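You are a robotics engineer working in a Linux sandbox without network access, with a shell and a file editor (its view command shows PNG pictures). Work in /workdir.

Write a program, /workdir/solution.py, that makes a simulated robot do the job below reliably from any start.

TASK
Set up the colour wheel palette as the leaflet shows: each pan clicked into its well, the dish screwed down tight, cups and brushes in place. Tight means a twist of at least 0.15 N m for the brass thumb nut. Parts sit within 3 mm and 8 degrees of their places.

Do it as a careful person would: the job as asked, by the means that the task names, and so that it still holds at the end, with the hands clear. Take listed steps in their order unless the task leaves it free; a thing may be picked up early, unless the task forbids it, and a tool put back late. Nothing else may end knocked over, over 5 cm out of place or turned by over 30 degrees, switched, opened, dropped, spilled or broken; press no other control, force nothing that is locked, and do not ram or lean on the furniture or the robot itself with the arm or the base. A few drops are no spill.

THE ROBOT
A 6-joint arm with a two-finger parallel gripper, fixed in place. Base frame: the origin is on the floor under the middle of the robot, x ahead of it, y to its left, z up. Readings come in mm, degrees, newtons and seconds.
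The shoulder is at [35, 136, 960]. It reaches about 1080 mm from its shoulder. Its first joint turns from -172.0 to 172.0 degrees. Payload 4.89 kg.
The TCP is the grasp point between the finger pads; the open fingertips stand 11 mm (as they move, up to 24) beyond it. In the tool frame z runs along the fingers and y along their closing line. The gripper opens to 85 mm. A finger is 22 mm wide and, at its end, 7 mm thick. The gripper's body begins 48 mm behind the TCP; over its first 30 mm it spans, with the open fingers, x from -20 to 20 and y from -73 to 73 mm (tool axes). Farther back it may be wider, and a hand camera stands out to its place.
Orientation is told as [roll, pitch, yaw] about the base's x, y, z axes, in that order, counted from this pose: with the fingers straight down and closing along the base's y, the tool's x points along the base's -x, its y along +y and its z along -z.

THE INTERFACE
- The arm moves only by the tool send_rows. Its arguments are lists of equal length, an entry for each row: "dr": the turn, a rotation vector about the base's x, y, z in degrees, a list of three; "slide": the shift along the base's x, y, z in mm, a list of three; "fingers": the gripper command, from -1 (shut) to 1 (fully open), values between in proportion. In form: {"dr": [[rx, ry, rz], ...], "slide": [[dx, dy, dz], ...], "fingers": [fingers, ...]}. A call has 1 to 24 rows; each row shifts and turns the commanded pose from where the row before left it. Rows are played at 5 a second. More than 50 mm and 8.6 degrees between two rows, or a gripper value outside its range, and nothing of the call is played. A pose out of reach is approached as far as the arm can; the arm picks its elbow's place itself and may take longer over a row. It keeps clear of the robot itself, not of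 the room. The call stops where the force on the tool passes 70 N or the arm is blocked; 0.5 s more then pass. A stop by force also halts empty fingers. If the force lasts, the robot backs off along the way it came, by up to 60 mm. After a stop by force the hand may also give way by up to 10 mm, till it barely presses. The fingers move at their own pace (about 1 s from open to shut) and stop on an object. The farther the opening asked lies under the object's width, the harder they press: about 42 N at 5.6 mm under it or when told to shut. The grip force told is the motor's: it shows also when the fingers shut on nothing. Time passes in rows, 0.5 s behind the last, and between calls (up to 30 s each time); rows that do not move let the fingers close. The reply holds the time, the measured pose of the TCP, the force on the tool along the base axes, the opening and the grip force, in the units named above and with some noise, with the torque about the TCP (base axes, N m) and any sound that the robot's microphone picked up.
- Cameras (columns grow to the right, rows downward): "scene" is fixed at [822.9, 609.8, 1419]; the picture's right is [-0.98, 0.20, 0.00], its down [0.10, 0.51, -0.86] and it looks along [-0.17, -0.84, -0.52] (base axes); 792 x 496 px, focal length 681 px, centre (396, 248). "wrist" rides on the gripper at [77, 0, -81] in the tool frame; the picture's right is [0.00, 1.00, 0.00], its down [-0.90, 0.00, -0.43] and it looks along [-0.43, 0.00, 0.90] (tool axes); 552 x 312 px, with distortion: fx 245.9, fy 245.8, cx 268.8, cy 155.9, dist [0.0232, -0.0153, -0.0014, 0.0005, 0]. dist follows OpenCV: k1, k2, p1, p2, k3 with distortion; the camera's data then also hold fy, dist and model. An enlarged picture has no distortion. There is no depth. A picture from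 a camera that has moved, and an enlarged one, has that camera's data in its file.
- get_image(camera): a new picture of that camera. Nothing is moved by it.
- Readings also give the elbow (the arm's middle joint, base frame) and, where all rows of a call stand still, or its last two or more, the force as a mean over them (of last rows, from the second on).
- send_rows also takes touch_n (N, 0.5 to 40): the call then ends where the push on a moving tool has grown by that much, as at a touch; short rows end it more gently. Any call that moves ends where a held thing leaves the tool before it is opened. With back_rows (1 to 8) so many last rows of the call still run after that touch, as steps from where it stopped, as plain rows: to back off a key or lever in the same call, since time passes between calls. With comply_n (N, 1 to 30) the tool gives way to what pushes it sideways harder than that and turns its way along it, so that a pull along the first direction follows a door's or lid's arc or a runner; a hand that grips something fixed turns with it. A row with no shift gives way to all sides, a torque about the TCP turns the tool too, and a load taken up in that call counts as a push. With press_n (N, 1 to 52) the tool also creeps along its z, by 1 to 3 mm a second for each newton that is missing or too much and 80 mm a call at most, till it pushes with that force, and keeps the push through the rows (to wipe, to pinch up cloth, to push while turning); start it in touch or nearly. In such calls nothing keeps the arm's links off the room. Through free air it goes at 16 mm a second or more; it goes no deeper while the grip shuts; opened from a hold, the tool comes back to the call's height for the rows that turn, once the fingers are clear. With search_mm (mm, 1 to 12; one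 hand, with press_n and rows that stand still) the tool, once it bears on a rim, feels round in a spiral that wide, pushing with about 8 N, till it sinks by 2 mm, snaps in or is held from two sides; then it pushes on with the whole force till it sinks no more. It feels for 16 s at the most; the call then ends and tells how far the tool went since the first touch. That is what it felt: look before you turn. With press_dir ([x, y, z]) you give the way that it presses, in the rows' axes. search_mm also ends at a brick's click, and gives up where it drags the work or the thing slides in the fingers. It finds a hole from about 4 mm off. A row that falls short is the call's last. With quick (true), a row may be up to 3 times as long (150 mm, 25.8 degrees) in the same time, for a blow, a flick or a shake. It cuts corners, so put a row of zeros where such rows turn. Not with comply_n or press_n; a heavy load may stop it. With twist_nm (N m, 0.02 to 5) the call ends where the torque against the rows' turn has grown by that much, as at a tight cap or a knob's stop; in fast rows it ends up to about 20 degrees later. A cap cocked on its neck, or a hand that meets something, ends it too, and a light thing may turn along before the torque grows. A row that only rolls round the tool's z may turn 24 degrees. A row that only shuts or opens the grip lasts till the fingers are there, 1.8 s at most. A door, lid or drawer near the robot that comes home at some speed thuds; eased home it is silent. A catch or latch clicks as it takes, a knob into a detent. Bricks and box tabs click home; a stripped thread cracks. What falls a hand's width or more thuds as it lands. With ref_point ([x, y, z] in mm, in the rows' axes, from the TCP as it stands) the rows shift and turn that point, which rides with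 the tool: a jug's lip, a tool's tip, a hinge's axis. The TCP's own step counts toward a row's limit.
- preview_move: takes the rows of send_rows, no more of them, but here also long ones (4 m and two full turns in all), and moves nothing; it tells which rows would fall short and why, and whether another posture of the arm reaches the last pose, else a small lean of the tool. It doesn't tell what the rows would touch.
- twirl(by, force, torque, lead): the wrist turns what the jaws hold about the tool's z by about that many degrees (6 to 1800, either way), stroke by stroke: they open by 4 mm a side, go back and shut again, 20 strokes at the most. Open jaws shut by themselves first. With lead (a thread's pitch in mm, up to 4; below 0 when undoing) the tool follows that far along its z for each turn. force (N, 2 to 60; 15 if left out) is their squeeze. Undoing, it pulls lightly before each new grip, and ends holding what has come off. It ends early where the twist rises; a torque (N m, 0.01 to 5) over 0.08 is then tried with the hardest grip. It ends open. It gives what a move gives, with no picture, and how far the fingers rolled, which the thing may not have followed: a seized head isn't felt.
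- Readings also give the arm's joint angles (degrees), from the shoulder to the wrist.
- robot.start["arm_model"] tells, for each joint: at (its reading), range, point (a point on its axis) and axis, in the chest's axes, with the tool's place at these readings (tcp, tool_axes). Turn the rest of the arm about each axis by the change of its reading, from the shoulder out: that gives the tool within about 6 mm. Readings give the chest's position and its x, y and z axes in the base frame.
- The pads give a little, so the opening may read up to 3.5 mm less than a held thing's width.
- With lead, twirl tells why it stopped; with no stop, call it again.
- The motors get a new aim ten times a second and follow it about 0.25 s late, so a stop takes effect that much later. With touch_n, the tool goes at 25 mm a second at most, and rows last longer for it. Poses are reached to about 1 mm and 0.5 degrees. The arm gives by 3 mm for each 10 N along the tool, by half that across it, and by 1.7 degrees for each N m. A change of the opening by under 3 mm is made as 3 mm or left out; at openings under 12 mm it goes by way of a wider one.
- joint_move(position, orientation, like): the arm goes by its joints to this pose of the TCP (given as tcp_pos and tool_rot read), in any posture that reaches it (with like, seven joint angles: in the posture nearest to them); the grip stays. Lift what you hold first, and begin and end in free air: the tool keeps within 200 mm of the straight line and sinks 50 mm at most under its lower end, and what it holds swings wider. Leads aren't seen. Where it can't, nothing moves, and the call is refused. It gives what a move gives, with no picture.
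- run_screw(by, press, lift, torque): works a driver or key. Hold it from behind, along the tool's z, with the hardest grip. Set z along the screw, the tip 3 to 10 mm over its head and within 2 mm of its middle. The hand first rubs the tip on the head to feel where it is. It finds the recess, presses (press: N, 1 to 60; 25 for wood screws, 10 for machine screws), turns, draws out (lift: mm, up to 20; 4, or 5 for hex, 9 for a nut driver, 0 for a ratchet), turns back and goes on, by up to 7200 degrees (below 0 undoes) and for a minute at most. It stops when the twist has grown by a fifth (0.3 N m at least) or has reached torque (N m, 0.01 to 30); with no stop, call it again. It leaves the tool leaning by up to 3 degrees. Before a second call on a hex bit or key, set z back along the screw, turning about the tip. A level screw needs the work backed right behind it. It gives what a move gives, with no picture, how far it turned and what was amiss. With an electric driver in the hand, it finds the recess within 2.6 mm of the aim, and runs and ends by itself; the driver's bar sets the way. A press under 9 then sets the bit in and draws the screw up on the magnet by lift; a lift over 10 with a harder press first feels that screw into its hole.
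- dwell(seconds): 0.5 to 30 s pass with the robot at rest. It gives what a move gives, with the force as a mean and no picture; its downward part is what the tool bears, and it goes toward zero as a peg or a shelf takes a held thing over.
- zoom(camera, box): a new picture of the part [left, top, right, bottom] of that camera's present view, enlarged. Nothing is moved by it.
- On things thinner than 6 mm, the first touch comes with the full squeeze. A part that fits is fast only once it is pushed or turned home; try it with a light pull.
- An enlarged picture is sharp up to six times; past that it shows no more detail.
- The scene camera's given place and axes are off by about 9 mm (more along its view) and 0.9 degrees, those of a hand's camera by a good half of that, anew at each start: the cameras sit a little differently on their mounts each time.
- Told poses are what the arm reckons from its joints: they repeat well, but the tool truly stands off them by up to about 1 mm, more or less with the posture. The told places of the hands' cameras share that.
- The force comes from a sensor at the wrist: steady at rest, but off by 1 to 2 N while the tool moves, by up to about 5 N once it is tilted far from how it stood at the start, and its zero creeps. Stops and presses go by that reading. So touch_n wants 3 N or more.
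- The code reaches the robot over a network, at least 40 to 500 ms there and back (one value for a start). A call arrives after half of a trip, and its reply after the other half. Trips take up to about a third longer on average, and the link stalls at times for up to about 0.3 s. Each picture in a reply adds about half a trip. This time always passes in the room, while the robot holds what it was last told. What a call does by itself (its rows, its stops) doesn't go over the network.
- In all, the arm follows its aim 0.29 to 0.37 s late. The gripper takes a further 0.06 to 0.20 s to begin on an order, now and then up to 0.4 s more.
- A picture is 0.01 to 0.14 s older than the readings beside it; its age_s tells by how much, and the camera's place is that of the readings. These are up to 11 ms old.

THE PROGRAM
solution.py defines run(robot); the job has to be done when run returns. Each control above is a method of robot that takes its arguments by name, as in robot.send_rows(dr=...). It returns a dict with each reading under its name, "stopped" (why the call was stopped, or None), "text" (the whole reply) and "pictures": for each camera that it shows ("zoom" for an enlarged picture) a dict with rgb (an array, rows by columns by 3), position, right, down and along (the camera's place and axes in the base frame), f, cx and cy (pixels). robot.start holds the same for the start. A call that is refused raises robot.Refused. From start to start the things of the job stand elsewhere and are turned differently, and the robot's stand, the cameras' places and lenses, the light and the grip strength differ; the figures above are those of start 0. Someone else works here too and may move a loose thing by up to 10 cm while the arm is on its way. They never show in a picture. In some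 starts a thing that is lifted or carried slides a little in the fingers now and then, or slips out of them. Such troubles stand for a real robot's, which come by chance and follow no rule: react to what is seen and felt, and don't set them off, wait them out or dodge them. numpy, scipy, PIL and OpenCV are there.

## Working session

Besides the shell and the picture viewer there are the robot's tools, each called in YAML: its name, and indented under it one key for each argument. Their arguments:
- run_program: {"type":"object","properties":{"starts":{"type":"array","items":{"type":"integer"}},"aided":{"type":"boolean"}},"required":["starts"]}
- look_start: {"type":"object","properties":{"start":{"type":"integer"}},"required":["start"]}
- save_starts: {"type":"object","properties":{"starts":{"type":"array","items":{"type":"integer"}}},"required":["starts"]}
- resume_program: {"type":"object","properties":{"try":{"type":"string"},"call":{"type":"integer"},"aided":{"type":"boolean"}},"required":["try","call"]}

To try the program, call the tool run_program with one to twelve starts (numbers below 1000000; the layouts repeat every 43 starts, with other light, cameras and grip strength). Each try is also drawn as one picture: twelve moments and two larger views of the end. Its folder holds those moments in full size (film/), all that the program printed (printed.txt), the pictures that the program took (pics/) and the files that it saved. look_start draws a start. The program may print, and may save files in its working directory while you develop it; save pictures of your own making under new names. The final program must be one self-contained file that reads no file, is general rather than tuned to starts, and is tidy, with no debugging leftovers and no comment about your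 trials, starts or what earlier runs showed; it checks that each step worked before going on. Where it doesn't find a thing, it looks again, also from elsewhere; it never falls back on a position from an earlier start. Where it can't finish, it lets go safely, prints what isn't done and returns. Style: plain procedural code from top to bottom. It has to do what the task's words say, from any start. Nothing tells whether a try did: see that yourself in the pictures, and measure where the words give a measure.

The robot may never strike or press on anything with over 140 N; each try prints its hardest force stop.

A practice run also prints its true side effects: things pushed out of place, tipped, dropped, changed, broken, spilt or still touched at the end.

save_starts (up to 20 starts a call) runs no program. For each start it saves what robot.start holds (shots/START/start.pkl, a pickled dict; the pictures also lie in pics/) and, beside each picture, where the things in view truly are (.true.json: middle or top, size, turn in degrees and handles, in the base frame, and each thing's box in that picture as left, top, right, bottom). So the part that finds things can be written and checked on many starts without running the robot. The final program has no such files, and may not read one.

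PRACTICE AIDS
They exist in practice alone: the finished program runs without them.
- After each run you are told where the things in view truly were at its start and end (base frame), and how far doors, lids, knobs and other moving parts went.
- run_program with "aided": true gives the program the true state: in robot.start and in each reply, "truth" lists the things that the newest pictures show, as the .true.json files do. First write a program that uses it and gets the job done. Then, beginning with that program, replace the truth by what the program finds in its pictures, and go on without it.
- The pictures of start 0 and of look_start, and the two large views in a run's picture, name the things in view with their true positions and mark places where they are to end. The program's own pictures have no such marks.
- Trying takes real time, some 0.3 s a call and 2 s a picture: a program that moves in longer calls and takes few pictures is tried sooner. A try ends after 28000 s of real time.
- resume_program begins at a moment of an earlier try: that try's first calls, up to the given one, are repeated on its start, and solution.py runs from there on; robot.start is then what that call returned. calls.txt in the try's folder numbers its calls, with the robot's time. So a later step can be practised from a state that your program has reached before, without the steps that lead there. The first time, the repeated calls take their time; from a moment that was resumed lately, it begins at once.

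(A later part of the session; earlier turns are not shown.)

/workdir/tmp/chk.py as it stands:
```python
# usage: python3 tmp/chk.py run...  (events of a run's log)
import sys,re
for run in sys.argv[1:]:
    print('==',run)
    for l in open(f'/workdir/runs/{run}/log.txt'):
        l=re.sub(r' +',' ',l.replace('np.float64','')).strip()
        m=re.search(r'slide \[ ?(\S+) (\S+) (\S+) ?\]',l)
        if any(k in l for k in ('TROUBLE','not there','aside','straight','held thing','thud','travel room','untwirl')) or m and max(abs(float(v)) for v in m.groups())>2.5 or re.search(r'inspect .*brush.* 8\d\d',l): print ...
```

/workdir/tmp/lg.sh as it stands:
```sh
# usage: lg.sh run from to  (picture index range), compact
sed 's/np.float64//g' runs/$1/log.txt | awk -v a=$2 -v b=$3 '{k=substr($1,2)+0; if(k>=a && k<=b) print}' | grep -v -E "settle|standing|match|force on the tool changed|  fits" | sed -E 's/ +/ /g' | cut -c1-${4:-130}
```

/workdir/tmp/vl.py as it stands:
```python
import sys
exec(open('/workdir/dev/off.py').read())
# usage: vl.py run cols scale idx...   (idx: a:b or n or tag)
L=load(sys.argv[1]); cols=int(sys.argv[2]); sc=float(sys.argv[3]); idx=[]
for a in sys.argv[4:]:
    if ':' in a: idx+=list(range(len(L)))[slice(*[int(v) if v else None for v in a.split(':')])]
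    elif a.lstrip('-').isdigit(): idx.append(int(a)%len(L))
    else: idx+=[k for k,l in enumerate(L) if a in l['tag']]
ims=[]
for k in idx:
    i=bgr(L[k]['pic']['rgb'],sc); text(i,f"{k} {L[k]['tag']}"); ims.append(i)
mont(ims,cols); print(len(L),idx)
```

run_program:
  starts: [14,23,25,27,19,12]

```text
start 14: the program ran to its end; ended at 872 s after 567 calls; force stops 0; side effects: none; picture: runs/016_start14/film.png
truly, at the start (base frame, mm): palette block middle [661.0, -393.0, 774.0], turned -135.0 degrees; mixing dish middle [542.0, -733.0, 759.0], turned -8.0 degrees; water cup middle [430.0, -381.0, 762.0], turned -35.0 degrees; water cup middle [537.0, -537.0, 771.0], turned -78.0 degrees; short red brush middle [400.0, -604.0, 767.0], turned -135.0 degrees; short blue brush middle [451.0, -548.0, 766.0], turned -135.0 degrees; short green brush middle [422.0, -572.0, 764.0], turned -135.0 degrees; round yellow pan middle [750.0, -106.0, 754.0], turned -50.0 degrees; round orange pan middle [688.0, -18.0, 748.0], turned 70.0 degrees; round red pan middle [916.0, -223.0, 757.0], turned -20.0 degrees; round pink pan middle [1034.0, -245.0, 757.0], turned 5.0 degrees; round purple pan middle [857.0, -413.0, 757.0], turned 176.0 degrees; round blue pan middle [840.0, -95.0, 757.0], turned -136.0 degrees; round teal pan middle [878.0, -340.0, 757.0], turned -103.0 degrees; round green pan middle [865.0, -248.0, 757.0], turned -86.0 degrees; round beige pan middle [902.0, -141.0, 757.0], turned -55.0 degrees
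truly, at the end (base frame, mm): palette block middle [661.0, -392.0, 774.0], turned -135.0 degrees; mixing dish middle [689.0, -363.0, 787.0], turned 4.0 degrees; water cup middle [544.0, -417.0, 793.0], turned -45.0 degrees; water cup middle [588.0, -460.0, 793.0], turned -78.0 degrees; short red brush middle [666.0, -492.0, 855.0], turned -145.0 degrees; short blue brush middle [451.0, -548.0, 766.0], turned -135.0 degrees; short green brush middle [422.0, -573.0, 764.0], turned -135.0 degrees; round yellow pan middle [743.0, -417.0, 780.0], turned -50.0 degrees; round orange pan middle [709.0, -436.0, 780.0], turned 120.0 degrees; round red pan middle [670.0, -437.0, 780.0], turned -19.0 degrees; round pink pan middle [636.0, -417.0, 780.0], turned -24.0 degrees; round purple pan middle [616.0, -383.0, 780.0], turned 117.0 degrees; round blue pan middle [616.0, -344.0, 780.0], turned -136.0 degrees; round teal pan middle [635.0, -310.0, 780.0], turned -132.0 degrees; round green pan middle [669.0, -290.0, 780.0], turned -116.0 degrees; round beige pan middle [708.0, -290.0, 780.0], turned -85.0 degrees
debug abort
real 459 pics 232

 SUMMARY done 16 ['red brush', 'blue brush', 'green brush'] troubles ['84 pink pan: it has moved', '204 red brush: it has moved', '208 red brush: it has moved', '212 red brush: it has moved', '216 red brush: it has moved', '220 red brush: it has moved', '224 red brush: it has moved', '228 red brush: it has moved', '232 red brush: it has moved']

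start 23: the program ran to its end; ended at 872 s after 541 calls; force stops 0; side effects: none; picture: runs/016_start23/film.png
truly, at the start (base frame, mm): palette block middle [595.0, 290.0, 774.0], turned -90.0 degrees; mixing dish middle [757.0, -21.0, 759.0], turned 142.0 degrees; water cup middle [520.0, 95.0, 771.0], turned -90.0 degrees; water cup middle [602.0, 80.0, 771.0], turned 9.0 degrees; short red brush middle [559.0, -44.0, 767.0], turned -90.0 degrees; short blue brush middle [556.0, 32.0, 766.0], turned -90.0 degrees; short green brush middle [553.0, -6.0, 764.0], turned -90.0 degrees; round yellow pan middle [418.0, 287.0, 748.0], turned 8.0 degrees; round orange pan middle [457.0, 419.0, 754.0], turned -99.0 degrees; round red pan middle [765.0, 653.0, 754.0], turned 31.0 degrees; round pink pan middle [742.0, 596.0, 757.0], turned -116.0 degrees; round purple pan middle [701.0, 481.0, 757.0], turned -90.0 degrees; round blue pan middle [641.0, 601.0, 757.0], turned 179.0 degrees; round teal pan middle [751.0, 419.0, 757.0], turned 156.0 degrees; round green pan middle [455.0, 548.0, 754.0], turned 83.0 degrees; round beige pan middle [553.0, 651.0, 757.0], turned -169.0 degrees
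truly, at the end (base frame, mm): palette block middle [595.0, 289.0, 774.0], turned -90.0 degrees; mixing dish middle [595.0, 328.0, 787.0], turned 153.0 degrees; water cup middle [530.0, 188.0, 793.0], turned -90.0 degrees; water cup middle [591.0, 188.0, 793.0], turned 9.0 degrees; short red brush middle [665.0, 221.0, 854.0], turned -110.0 degrees; short blue brush middle [665.0, 195.0, 851.0], turned 7.0 degrees; short green brush middle [666.0, 169.0, 848.0], turned 0.0 degrees; round yellow pan middle [670.0, 329.0, 780.0], turned 8.0 degrees; round orange pan middle [660.0, 291.0, 780.0], turned -161.0 degrees; round red pan middle [633.0, 263.0, 780.0], turned 78.0 degrees; round pink pan middle [595.0, 253.0, 780.0], turned -105.0 degrees; round purple pan middle [557.0, 263.0, 780.0], turned -89.0 degrees; round blue pan middle [529.0, 290.0, 780.0], turned 159.0 degrees; round teal pan middle [518.0, 328.0, 780.0], turned 146.0 degrees; round green pan middle [528.0, 366.0, 780.0], turned 31.0 degrees; round beige pan middle [556.0, 394.0, 780.0], turned 120.0 degrees
real 459 pics 223

 SUMMARY done 19 [] troubles ['171 nut: it has moved']

start 25: the program ran to its end; ended at 1338 s after 914 calls; force stops 0; side effects: none; picture: runs/016_start25/film.png
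truly, at the start (base frame, mm): palette block middle [661.0, -463.0, 774.0], turned -135.0 degrees; mixing dish middle [509.0, -788.0, 759.0], turned -109.0 degrees; water cup middle [470.0, -548.0, 771.0], turned -135.0 degrees; water cup middle [527.0, -605.0, 771.0], turned -135.0 degrees; short red brush middle [400.0, -674.0, 767.0], turned -135.0 degrees; short blue brush middle [451.0, -618.0, 766.0], turned -135.0 degrees; short green brush middle [422.0, -643.0, 764.0], turned -135.0 degrees; round yellow pan middle [503.0, -355.0, 748.0], turned 50.0 degrees; round orange pan middle [708.0, -41.0, 748.0], turned 35.0 degrees; round red pan middle [954.0, -251.0, 757.0], turned 9.0 degrees; round pink pan middle [1041.0, -320.0, 754.0], turned -92.0 degrees; round purple pan middle [891.0, -454.0, 757.0], turned -46.0 degrees; round blue pan middle [732.0, -195.0, 754.0], turned 159.0 degrees; round teal pan middle [783.0, -315.0, 757.0], turned -135.0 degrees; round green pan middle [916.0, -204.0, 757.0], turned -26.0 degrees; round beige pan middle [851.0, -313.0, 757.0], turned -121.0 degrees
truly, at the end (base frame, mm): palette block middle [662.0, -465.0, 774.0], turned -135.0 degrees; mixing dish middle [691.0, -437.0, 787.0], turned -98.0 degrees; water cup middle [544.0, -489.0, 793.0], turned -106.0 degrees; water cup middle [588.0, -533.0, 793.0], turned -135.0 degrees; short red brush middle [663.0, -563.0, 854.0], turned -95.0 degrees; short blue brush middle [647.0, -582.0, 852.0], turned -46.0 degrees; short green brush middle [423.0, -645.0, 764.0], turned -135.0 degrees; round yellow pan middle [744.0, -490.0, 780.0], turned 60.0 degrees; round orange pan middle [710.0, -510.0, 780.0], turned 86.0 degrees; round red pan middle [671.0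, -510.0, 780.0], turned -71.0 degrees; round pink pan middle [828.0, -239.0, 764.0], turned 71.0 degrees; round purple pan middle [809.0, -223.0, 764.0], turned -137.0 degrees; round blue pan middle [617.0, -417.0, 780.0], turned 157.0 degrees; round teal pan middle [637.0, -383.0, 780.0], turned 175.0 degrees; round green pan middle [671.0, -363.0, 780.0], turned -46.0 degrees; round beige pan middle [710.0, -363.0, 780.0], turned -152.0 degrees
The pink pan is not in place: it is not to be found.
The purple pan is not in place: it is not to be found.
debug abort
real 863 pics 521

 SUMMARY done 15 ['pink pan', 'purple pan', 'blue brush', 'green brush'] troubles ['103 pink pan: it has moved', '266 pink pan: it is not to be found', '389 purple pan: it is not to be found', '501 blue brush: it has moved', '505 blue brush: it has moved', '509 blue brush: it has moved', '513 blue brush: it has moved', '517 blue brush: it has moved', '521 blue brush: it has moved']

start 27: the program ran to its end; ended at 1089 s after 713 calls; force stops 0; side effects: none; picture: runs/016_start27/film.png
truly, at the start (base frame, mm): palette block middle [803.0, -322.0, 774.0], turned -135.0 degrees; mixing dish middle [717.0, -637.0, 759.0], turned 79.0 degrees; water cup middle [612.0, -407.0, 771.0], turned -135.0 degrees; water cup middle [668.0, -463.0, 771.0], turned -135.0 degrees; short red brush middle [541.0, -533.0, 767.0], turned -135.0 degrees; short blue brush middle [593.0, -477.0, 766.0], turned -135.0 degrees; short green brush middle [564.0, -502.0, 764.0], turned -135.0 degrees; round yellow pan middle [959.0, -54.0, 757.0], turned 24.0 degrees; round orange pan middle [742.0, -142.0, 748.0], turned 49.0 degrees; round red pan middle [1042.0, -25.0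, 754.0], turned 109.0 degrees; round pink pan middle [1094.0, -81.0, 755.0], turned 20.0 degrees; round purple pan middle [1013.0, -262.0, 757.0], turned -135.0 degrees; round blue pan middle [868.0, -125.0, 757.0], turned 73.0 degrees; round teal pan middle [1004.0, -335.0, 757.0], turned -97.0 degrees; round green pan middle [900.0, 31.0, 748.0], turned -142.0 degrees; round beige pan middle [977.0, -129.0, 757.0], turned -149.0 degrees
truly, at the end (base frame, mm): palette block middle [802.0, -321.0, 774.0], turned -135.0 degrees; mixing dish middle [830.0, -293.0, 787.0], turned 72.0 degrees; water cup middle [684.0, -346.0, 793.0], turned -135.0 degrees; water cup middle [728.0, -390.0, 793.0], turned -135.0 degrees; short red brush middle [806.0, -422.0, 855.0], turned -145.0 degrees; round yellow pan middle [884.0, -346.0, 780.0], turned 24.0 degrees; round orange pan middle [850.0, -366.0, 780.0], turned 40.0 degrees; round red pan middle [810.0, -366.0, 780.0], turned 117.0 degrees; round pink pan middle [776.0, -347.0, 780.0], turned -158.0 degrees; round purple pan middle [756.0, -313.0, 780.0], turned 166.0 degrees; round blue pan middle [756.0, -273.0, 780.0], turned 53.0 degrees; round teal pan middle [776.0, -239.0, 780.0], turned -37.0 degrees; round green pan middle [810.0, -219.0, 780.0], turned -141.0 degrees; round beige pan middle [849.0, -219.0, 780.0], turned -149.0 degrees; round brown pan middle [883.0, -239.0, 780.0], turned -16.0 degrees; round grey pan middle [903.0, -273.0, 780.0], turned -156.0 degrees
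debug abort
real 626 pics 333

 SUMMARY done 16 ['red brush', 'blue brush', 'green brush'] troubles ['133 pink pan: it has moved', '146 pink pan: it is not in the fingers', '203 brown pan: the hand has no way to it', '313 red brush: it has moved', '317 red brush: it has moved', '321 red brush: it has moved', '325 red brush: it has moved', '329 red brush: it has moved', '333 red brush: it has moved']

start 19: the program ran to its end; ended at 1124 s after 690 calls; force stops 0; side effects: none; picture: runs/016_start19/film.png
truly, at the start (base frame, mm): palette block middle [732.0, -393.0, 774.0], turned -135.0 degrees; mixing dish middle [593.0, -763.0, 758.0], turned -104.0 degrees; water cup middle [541.0, -477.0, 771.0], turned -135.0 degrees; water cup middle [721.0, -611.0, 771.0], turned -55.0 degrees; short red brush middle [470.0, -604.0, 767.0], turned -135.0 degrees; short blue brush middle [522.0, -548.0, 766.0], turned -135.0 degrees; short green brush middle [493.0, -573.0, 764.0], turned -135.0 degrees; round yellow pan middle [558.0, -317.0, 748.0], turned 103.0 degrees; round orange pan middle [884.0, -177.0, 757.0], turned 169.0 degrees; round red pan middle [993.0, -118.0, 754.0], turned 144.0 degrees; round pink pan middle [1068.0, -291.0, 755.0], turned -125.0 degrees; round purple pan middle [938.0, -382.0, 757.0], turned 15.0 degrees; round blue pan middle [940.0, -153.0, 757.0], turned -79.0 degrees; round teal pan middle [854.0, -245.0, 757.0], turned -135.0 degrees; round green pan middle [944.0, -238.0, 757.0], turned 138.0 degrees; round beige pan middle [626.0, -184.0, 748.0], turned 75.0 degrees
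truly, at the end (base frame, mm): palette block middle [729.0, -394.0, 774.0], turned -135.0 degrees; mixing dish middle [758.0, -366.0, 787.0], turned 78.0 degrees; water cup middle [656.0, -461.0, 793.0], turned -135.0 degrees; water cup middle [612.0, -419.0, 793.0], turned -95.0 degrees; short red brush middle [731.0, -491.0, 854.0], turned -145.0 degrees; short blue brush middle [713.0, -506.0, 851.0], turned -44.0 degrees; short green brush middle [491.0, -573.0, 764.0], turned -135.0 degrees; round yellow pan middle [811.0, -419.0, 780.0], turned 103.0 degrees; round orange pan middle [777.0, -438.0, 780.0], turned 120.0 degrees; round red pan middle [738.0, -439.0, 780.0], turned -164.0 degrees; round pink pan middle [597.0, -288.0, 755.0], turned 63.0 degrees; round purple pan middle [683.0, -385.0, 780.0], turned 15.0 degrees; round blue pan middle [683.0, -346.0, 780.0], turned -28.0 degrees; round teal pan middle [703.0, -312.0, 780.0], turned -135.0 degrees; round green pan middle [737.0, -292.0, 780.0], turned 138.0 degrees; round beige pan middle [776.0, -292.0, 780.0], turned 100.0 degrees
The pink pan is not in place: it is not to be found.
debug abort
real 663 pics 324

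 SUMMARY done 16 ['pink pan', 'blue brush', 'green brush'] troubles ['172 pink pan: it is not to be found', '207 beige pan: it has moved', '300 blue brush: it has moved', '304 blue brush: it has moved', '308 blue brush: it has moved', '312 blue brush: it has moved', '316 blue brush: it has moved', '320 blue brush: it has moved', '324 blue brush: it has moved']

start 12: the program ran to its end; ended at 999 s after 663 calls; force stops 0; side effects: none; picture: runs/016_start12/film.png
truly, at the start (base frame, mm): palette block middle [732.0, -251.0, 774.0], turned -135.0 degrees; mixing dish middle [640.0, -514.0, 759.0], turned -42.0 degrees; water cup middle [541.0, -336.0, 771.0], turned -135.0 degrees; water cup middle [598.0, -392.0, 771.0], turned -135.0 degrees; short red brush middle [471.0, -462.0, 767.0], turned -135.0 degrees; short blue brush middle [522.0, -406.0, 766.0], turned -135.0 degrees; short green brush middle [493.0, -431.0, 764.0], turned -135.0 degrees; round yellow pan middle [690.0, -21.0, 748.0], turned 86.0 degrees; round orange pan middle [741.0, 14.0, 748.0], turned -151.0 degrees; round red pan middle [1071.0, -98.0, 757.0], turned -11.0 degrees; round pink pan middle [1002.0, -173.0, 757.0], turned -131.0 degrees; round purple pan middle [974.0, -219.0, 757.0], turned -42.0 degrees; round blue pan middle [1014.0, -20.0, 757.0], turned 118.0 degrees; round teal pan middle [854.0, -103.0, 757.0], turned -135.0 degrees; round green pan middle [924.0, 70.0, 757.0], turned -68.0 degrees; round beige pan middle [974.0, 14.0, 757.0], turned 99.0 degrees
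truly, at the end (base frame, mm): palette block middle [727.0, -251.0, 774.0], turned -134.0 degrees; mixing dish middle [755.0, -222.0, 787.0], turned -54.0 degrees; water cup middle [610.0, -278.0, 793.0], turned -135.0 degrees; water cup middle [655.0, -321.0, 793.0], turned -135.0 degrees; short red brush middle [730.0, -349.0, 854.0], turned -144.0 degrees; short blue brush middle [712.0, -368.0, 851.0], turned -53.0 degrees; short green brush middle [696.0, -384.0, 848.0], turned -35.0 degrees; round yellow pan middle [809.0, -275.0, 780.0], turned 87.0 degrees; round orange pan middle [775.0, -296.0, 780.0], turned -100.0 degrees; round red pan middle [736.0, -296.0, 780.0], turned 10.0 degrees; round pink pan middle [702.0, -277.0, 780.0], turned -158.0 degrees; round purple pan middle [681.0, -244.0, 780.0], turned -41.0 degrees; round blue pan middle [681.0, -204.0, 780.0], turned 178.0 degrees; round teal pan middle [700.0, -170.0, 780.0], turned -134.0 degrees; round green pan middle [734.0, -149.0, 780.0], turned -87.0 degrees; round beige pan middle [773.0, -149.0, 780.0], turned 71.0 degrees
The green brush is not in place: it has moved.
debug abort
real 571 pics 282

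 SUMMARY done 18 ['green brush'] troubles ['240 green brush: it has moved', '244 green brush: it has moved', '248 green brush: it has moved', '252 green brush: it has moved', '256 green brush: it has moved', '260 green brush: it has moved', '264 green brush: it has moved', '268 green brush: it has moved', '282 green brush: it has moved']
```

```bash
cd /workdir && python3 tmp/chk.py 016_start14 016_start23 016_start25 016_start27 016_start19 016_start12 | grep -v "brush it has moved" | awk '!(/inspect .*brush/ && seen[$4 s]++>0){print} /^==/{s=$2}'; for r in "016_start14 80 92" "016_start25 99 112" "016_start27 129 156" "016_start19 76 95"; do echo "-- $r"; sh tmp/lg.sh $r 130; done
```

```text
== 016_start14
[84 156] TROUBLE pink pan it has moved
[89 191] aside pink pan [-253. -44. 780.] tilt 30
[163 495] aside nut [343. 123. 783.] tilt 4
[168 525] aside nut [329. 123. 785.] tilt 40
[194 795] slide [ 1.8 -2.6 1.4] 0.0 0.0
[197 810] inspect red brush [ 69.1 75.6 873.8] tilt 4 sup 0.5
[203 815] travel room 9.8
[212 834] travel room 9.8
[220 849] travel room 10.0
== 016_start23
[74 132] aside red pan [-217. 8. 776.] tilt 40
[85 182] aside pink pan [-282. 116. 780.] tilt 10
[171 689] TROUBLE nut it has moved
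[194 770] inspect red brush [ 68.8 70.2 874.9] tilt 0 sup 0.51
[202 808] inspect blue brush [ 94.5 69.3 875. ] tilt 0 sup 0.56
[210 844] inspect green brush [119.6 70.2 875.5] tilt 0 sup 0.59
== 016_start25
[93 182] aside red pan [-282. -65. 780.] tilt 10
[103 238] TROUBLE pink pan it has moved
[108 272] aside pink pan [-282. -63. 782.] tilt 11
[110 282] not there pink pan
[152 336] not there pink pan
[209 411] not there pink pan
[266 487] not there pink pan
[266 487] TROUBLE pink pan it is not to be found
[271 516] aside purple pan [-281. -65. 780.] tilt 10
[273 524] not there purple pan
[315 581] not there purple pan
[352 632] not there purple pan
[389 684] not there purple pan
[389 684] TROUBLE purple pan it is not to be found
[452 943] aside nut [-218. 57. 789.] tilt 10
[480 1235] inspect red brush [ 66.5 70.9 874. ] tilt 2 sup 0.44
[490 1259] travel room 9.8
[491 1264] slide [1.8 1.7 2.7] 0.0 0.0
[494 1279] inspect blue brush [ 91.8 72.6 878.2] tilt 1 sup 0.28
== 016_start27
[123 184] aside red pan [-271. -106. 776.] tilt 40
[133 232] TROUBLE pink pan it has moved
[138 261] aside pink pan [ -98. -185. 771.] tilt 30
[143 289] aside pink pan [ -96. -179. 765.] tilt 50
[146 310] STOP stopped in row 12: the held thing left the tool; the commanded pose is [777.5, -346.6, 823.0]
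[146 310] TROUBLE pink pan it is not in the fingers
[162 357] aside purple pan [-276. -104. 780.] tilt 20
[179 440] aside teal pan [-237. -108. 778.] tilt 30
[195 513] aside beige pan [-257. -100. 780.] tilt 10
[203 550] TROUBLE brown pan the hand has no way to it
[244 627] not there black pan
[278 724] aside nut [263. 119. 788.] tilt 10
[306 1042] inspect red brush [ 68.7 74.7 875.8] tilt 4 sup 0.52
[312 1046] travel room 9.9
[321 1066] travel room 9.9
[325 1073] travel room 9.9
== 016_start19
[93 162] aside red pan [-332. -165. 769.] tilt 30
[104 245] aside pink pan [ 22. -184. 773.] tilt 20
[106 255] not there pink pan
[128 289] not there pink pan
[150 317] not there pink pan
[172 345] not there pink pan
[172 345] TROUBLE pink pan it is not to be found
[176 364] aside purple pan [-275. -103. 780.] tilt 20
[198 466] aside green pan [-258. -20. 781.] tilt 10
[207 501] TROUBLE beige pan it has moved
[209 504] not there beige pan
[249 660] slide [ 0. 0. -2.9] 1.1 0.35
[256 690] aside nut [-219. 22. 788.] tilt 10
[285 1022] inspect red brush [ 67.7 71.2 874.3] tilt 1 sup 0.49
[293 1060] inspect blue brush [ 90.8 66.2 875. ] tilt 4 sup 0.5
== 016_start12
[77 124] aside red pan [-273. -67. 778.] tilt 30
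[87 167] aside pink pan [-274. -63. 779.] tilt 20
[98 221] aside purple pan [-281. -63. 780.] tilt 10
[115 290] aside blue pan [-280. -62. 780.] tilt 10
[139 391] aside beige pan [-320. -39. 780.] tilt 10
[149 442] slide [ 0. 0. -3.5] 0.0 0.37
[210 823] inspect red brush [ 68.7 69.9 874.3] tilt 0 sup 0.49
[218 859] inspect blue brush [ 95.2 69.6 875.2] tilt 2 sup 0.38
[233 909] inspect green brush [115.6 70.5 875.8] tilt 3 sup 0.46
[281 994] travel room 9.5
-- 016_start14 80 92
[80 135] inspect red pan [ 25.6 37.6 788. ] tilt 0 sup 1.0
[80 135] DONE red pan 0.3
[83 150] two [0.85, 0.85, 0.85]
[83 150] inspect pink pan [-368.1 159.3 763.6] tilt 3 sup 0.85
[83 150] pick pink pan lean 20 tilt 23 at [-364. 153. 777.] stretch 799 roll -8
[84 156] still [ 1.8 -1.2 0. ] 0.45
[84 156] TROUBLE pink pan it has moved
[87 172] two [0.87, 0.87, 0.87]
[87 172] inspect pink pan [-368. 159.3 763.5] tilt 3 sup 0.87
[87 172] pick pink pan lean -30 tilt 33 at [-359. 155. 777.] stretch 789 roll 136
[88 183] still [-0.6 -0.3 0. ] 0.73
[89 191] aside pink pan [-253. -44. 780.] tilt 30
[91 201] inspect pink pan [-260.6 -40.5 766. ] tilt 0 sup 1.0
[91 201] pick pink pan lean 0 tilt 0 at [-261. -41. 781.] stretch 668 roll 136
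[92 203] still [0.5 0.3 0. ] 0.96
-- 016_start25 99 112
[99 223] inspect red pan [ 25.7 39.3 788. ] tilt 0 sup 1.0
[99 223] DONE red pan 1.0
[102 234] two [0.78, 0.78, 0.16]
[102 234] inspect pink pan [-371.5 168.4 762.4] tilt 32 sup 0.78
[102 234] pick pink pan lean 70 tilt 38 at [-371. 155. 774.] stretch 802 roll 16
[103 238] still [-0.9 0.7 0. ] 0.1
[103 238] TROUBLE pink pan it has moved
[106 248] two [0.96, 0.96, 0.14]
[106 248] inspect pink pan [-371.5 168.6 762.4] tilt 32 sup 0.96
[106 248] pick pink pan lean -80 tilt 48 at [-371. 153. 772.] stretch 791 roll -164
[107 259] still [-0.6 1.4 0. ] 0.92
[108 272] aside pink pan [-282. -63. 782.] tilt 11
[110 282] not there pink pan
-- 016_start27 129 156
[129 218] inspect red pan [ 25.6 36.8 788. ] tilt 0 sup 1.0
[129 218] DONE red pan 0.5
[132 230] two [0.84, 0.84, 0.32]
[132 230] inspect pink pan [-381.7 36.1 762.5] tilt 34 sup 0.84
[132 230] pick pink pan lean 60 tilt 33 at [-373. 28. 775.] stretch 803 roll -36
[133 232] still [ 0.5 -0.5 0. ] 0.19
[133 232] TROUBLE pink pan it has moved
[136 245] two [0.83, 0.83, 0.24]
[136 245] inspect pink pan [-381.5 35.9 762.5] tilt 34 sup 0.83
[136 245] pick pink pan lean 60 tilt 33 at [-373. 28. 775.] stretch 802 roll -36
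[137 247] still [-0.9 0.4 0. ] 0.27
[138 261] aside pink pan [ -98. -185. 771.] tilt 30
[141 277] two [0.55, 0.29, 0.3]
[141 277] inspect pink pan [-103. -181.2 755.3] tilt 89 sup 0.55
[141 277] pick pink pan lean -50 tilt 39 at [ -99. -187. 770.] stretch 446 roll -12
[142 279] still [-0.4 -0. 0. ] 0.53
[143 289] note black pan [-115. -263. 756.] 0.99 [-227. -226. 756.]
[143 289] aside pink pan [ -96. -179. 765.] tilt 50
[145 299] inspect pink pan [ -80.5 -179.9 757. ] tilt 0 sup 0.99
[145 299] pick pink pan lean 0 tilt 0 at [ -80. -180. 772.] stretch 575 roll -64
[146 302] still [-0.3 -0.2 0. ] 0.94
[146 310] STOP stopped in row 12: the held thing left the tool; the commanded pose is [777.5, -346.6, 823.0]
[146 310] LOST pink pan 0.0
[146 310] TROUBLE pink pan it is not in the fingers
[146 310] LOST pink pan 0.0
[147 314] note pink pan [ 20. -24. 795.] 0.99 [ 34. 0. 809.]
[148 316] inspect pink pan [ 19.7 -24.3 794. ] tilt 0 sup 1.0
[154 319] block [ 801.82 -321.17 0. -135.03 2.25 -3.92 9.98 0.17 0.07 -0.04] inl 138 143
[154 319] pick pink pan lean 0 tilt 0 at [ 20. -24. 809.] stretch 673 roll 11
[155 322] still [-0.2 0.1 0. ] 0.93
[156 328] slide [ 0. 0. -0.6] 0.0 0.84
[156 331] lower pink pan [-0.3 -0. 4.1] False [0.6, -0.1, 0.5]
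[156 335] ['heard: snap']
[156 335] STOP stopped in row 3: it sank and bears again, or is held from two sides; [776.3, -347.3, 803.1]
[156 335] press {'press_n': 24.0, 'search_mm': 3.0} [ 36.1 -0.7 788. ] True [0.4, -0.4, 2.7]
-- 016_start19 76 95
[76 80] note pink pan [-310. 171. 762.] 0.92 None
[78 85] inspect yellow pan [ 69.2 -176. 757. ] tilt 0 sup 1.0
[78 85] pick yellow pan lean 0 tilt 0 at [ 69. -176. 772.] stretch 479 roll -151
[79 88] still [-0.1 0.3 0. ] 1.0
[80 97] slide [ 0. 0. -0.1] 0.0 0.84
[80 102] lower yellow pan [ 0.2 -0.1 4.1] False [0.6, -0.9, 0.5]
[80 106] ['heard: snap']
[80 106] STOP stopped in row 3: it sank and bears again, or is held from two sides; [813.9, -418.4, 802.1]
[80 106] press {'press_n': 24.0, 'search_mm': 3.0} [-40.5 76.5 787.3] True [0.0, 0.5, 2.7]
[82 111] inspect yellow pan [-40.3 76. 788. ] tilt 0 sup 1.0
[82 111] DONE yellow pan 0.5
[84 114] inspect orange pan [-260.2 -45.1 766. ] tilt 0 sup 1.0
[84 114] pick orange pan lean 0 tilt 0 at [-260. -45. 781.] stretch 735 roll -127
[85 116] still [-0.1 0.1 0. ] 1.0
[86 125] slide [0. 0. 0.1] 0.0 0.94
[86 129] lower orange pan [0.2 0.4 1. ] False [0.2, 0.2, 1.2]
[86 130] ['heard: snap']
[86 130] press {'press_n': 24.0} [ -2.5 65.1 787.9] True [-4.7, 4.0, 20.7]
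[88 136] inspect orange pan [ -2. 65.2 788. ] tilt 0 sup 1.0
[88 136] DONE orange pan 0.3
[91 143] two [0.94, 0.94, 0.94]
[91 143] inspect red pan [-383.5 -9.8 762. ] tilt 27 sup 0.94
[91 143] pick red pan lean -30 tilt 14 at [-382. -14. 776.] stretch 785 roll 147
[92 153] still [0.3 0.2 0. ] 0.97
[93 162] aside red pan [-332. -165. 769.] tilt 30
[95 171] inspect red pan [-340.4 -160. 757. ] tilt 0 sup 1.0
[95 171] pick red pan lean 0 tilt 0 at [-340. -160. 772.] stretch 691 roll -163
```

```bash
cd /workdir && python3 tmp/vl.py 016_start25 3 1 100 101 106 108 109 110 271 272 273; cp tmp/a.png tmp/b.png; python3 tmp/vl.py 016_start19 3 1 104 105 106; cp tmp/a.png tmp/c.png;  python3 tmp/vl.py 016_start27 3 1 138 139 140; python3 -c "
import cv2,numpy as np
cv2.imwrite('tmp/a.png',cv2.resize(np.vstack([cv2.imread('tmp/%s.png'%k) for k in 'bca']),None,fx=.85,fy=.85,interpolation=cv2.INTER_AREA))"
```

```text
521 [100, 101, 106, 108, 109, 110, 271, 272, 273]
324 [104, 105, 106]
333 [138, 139, 140]
```

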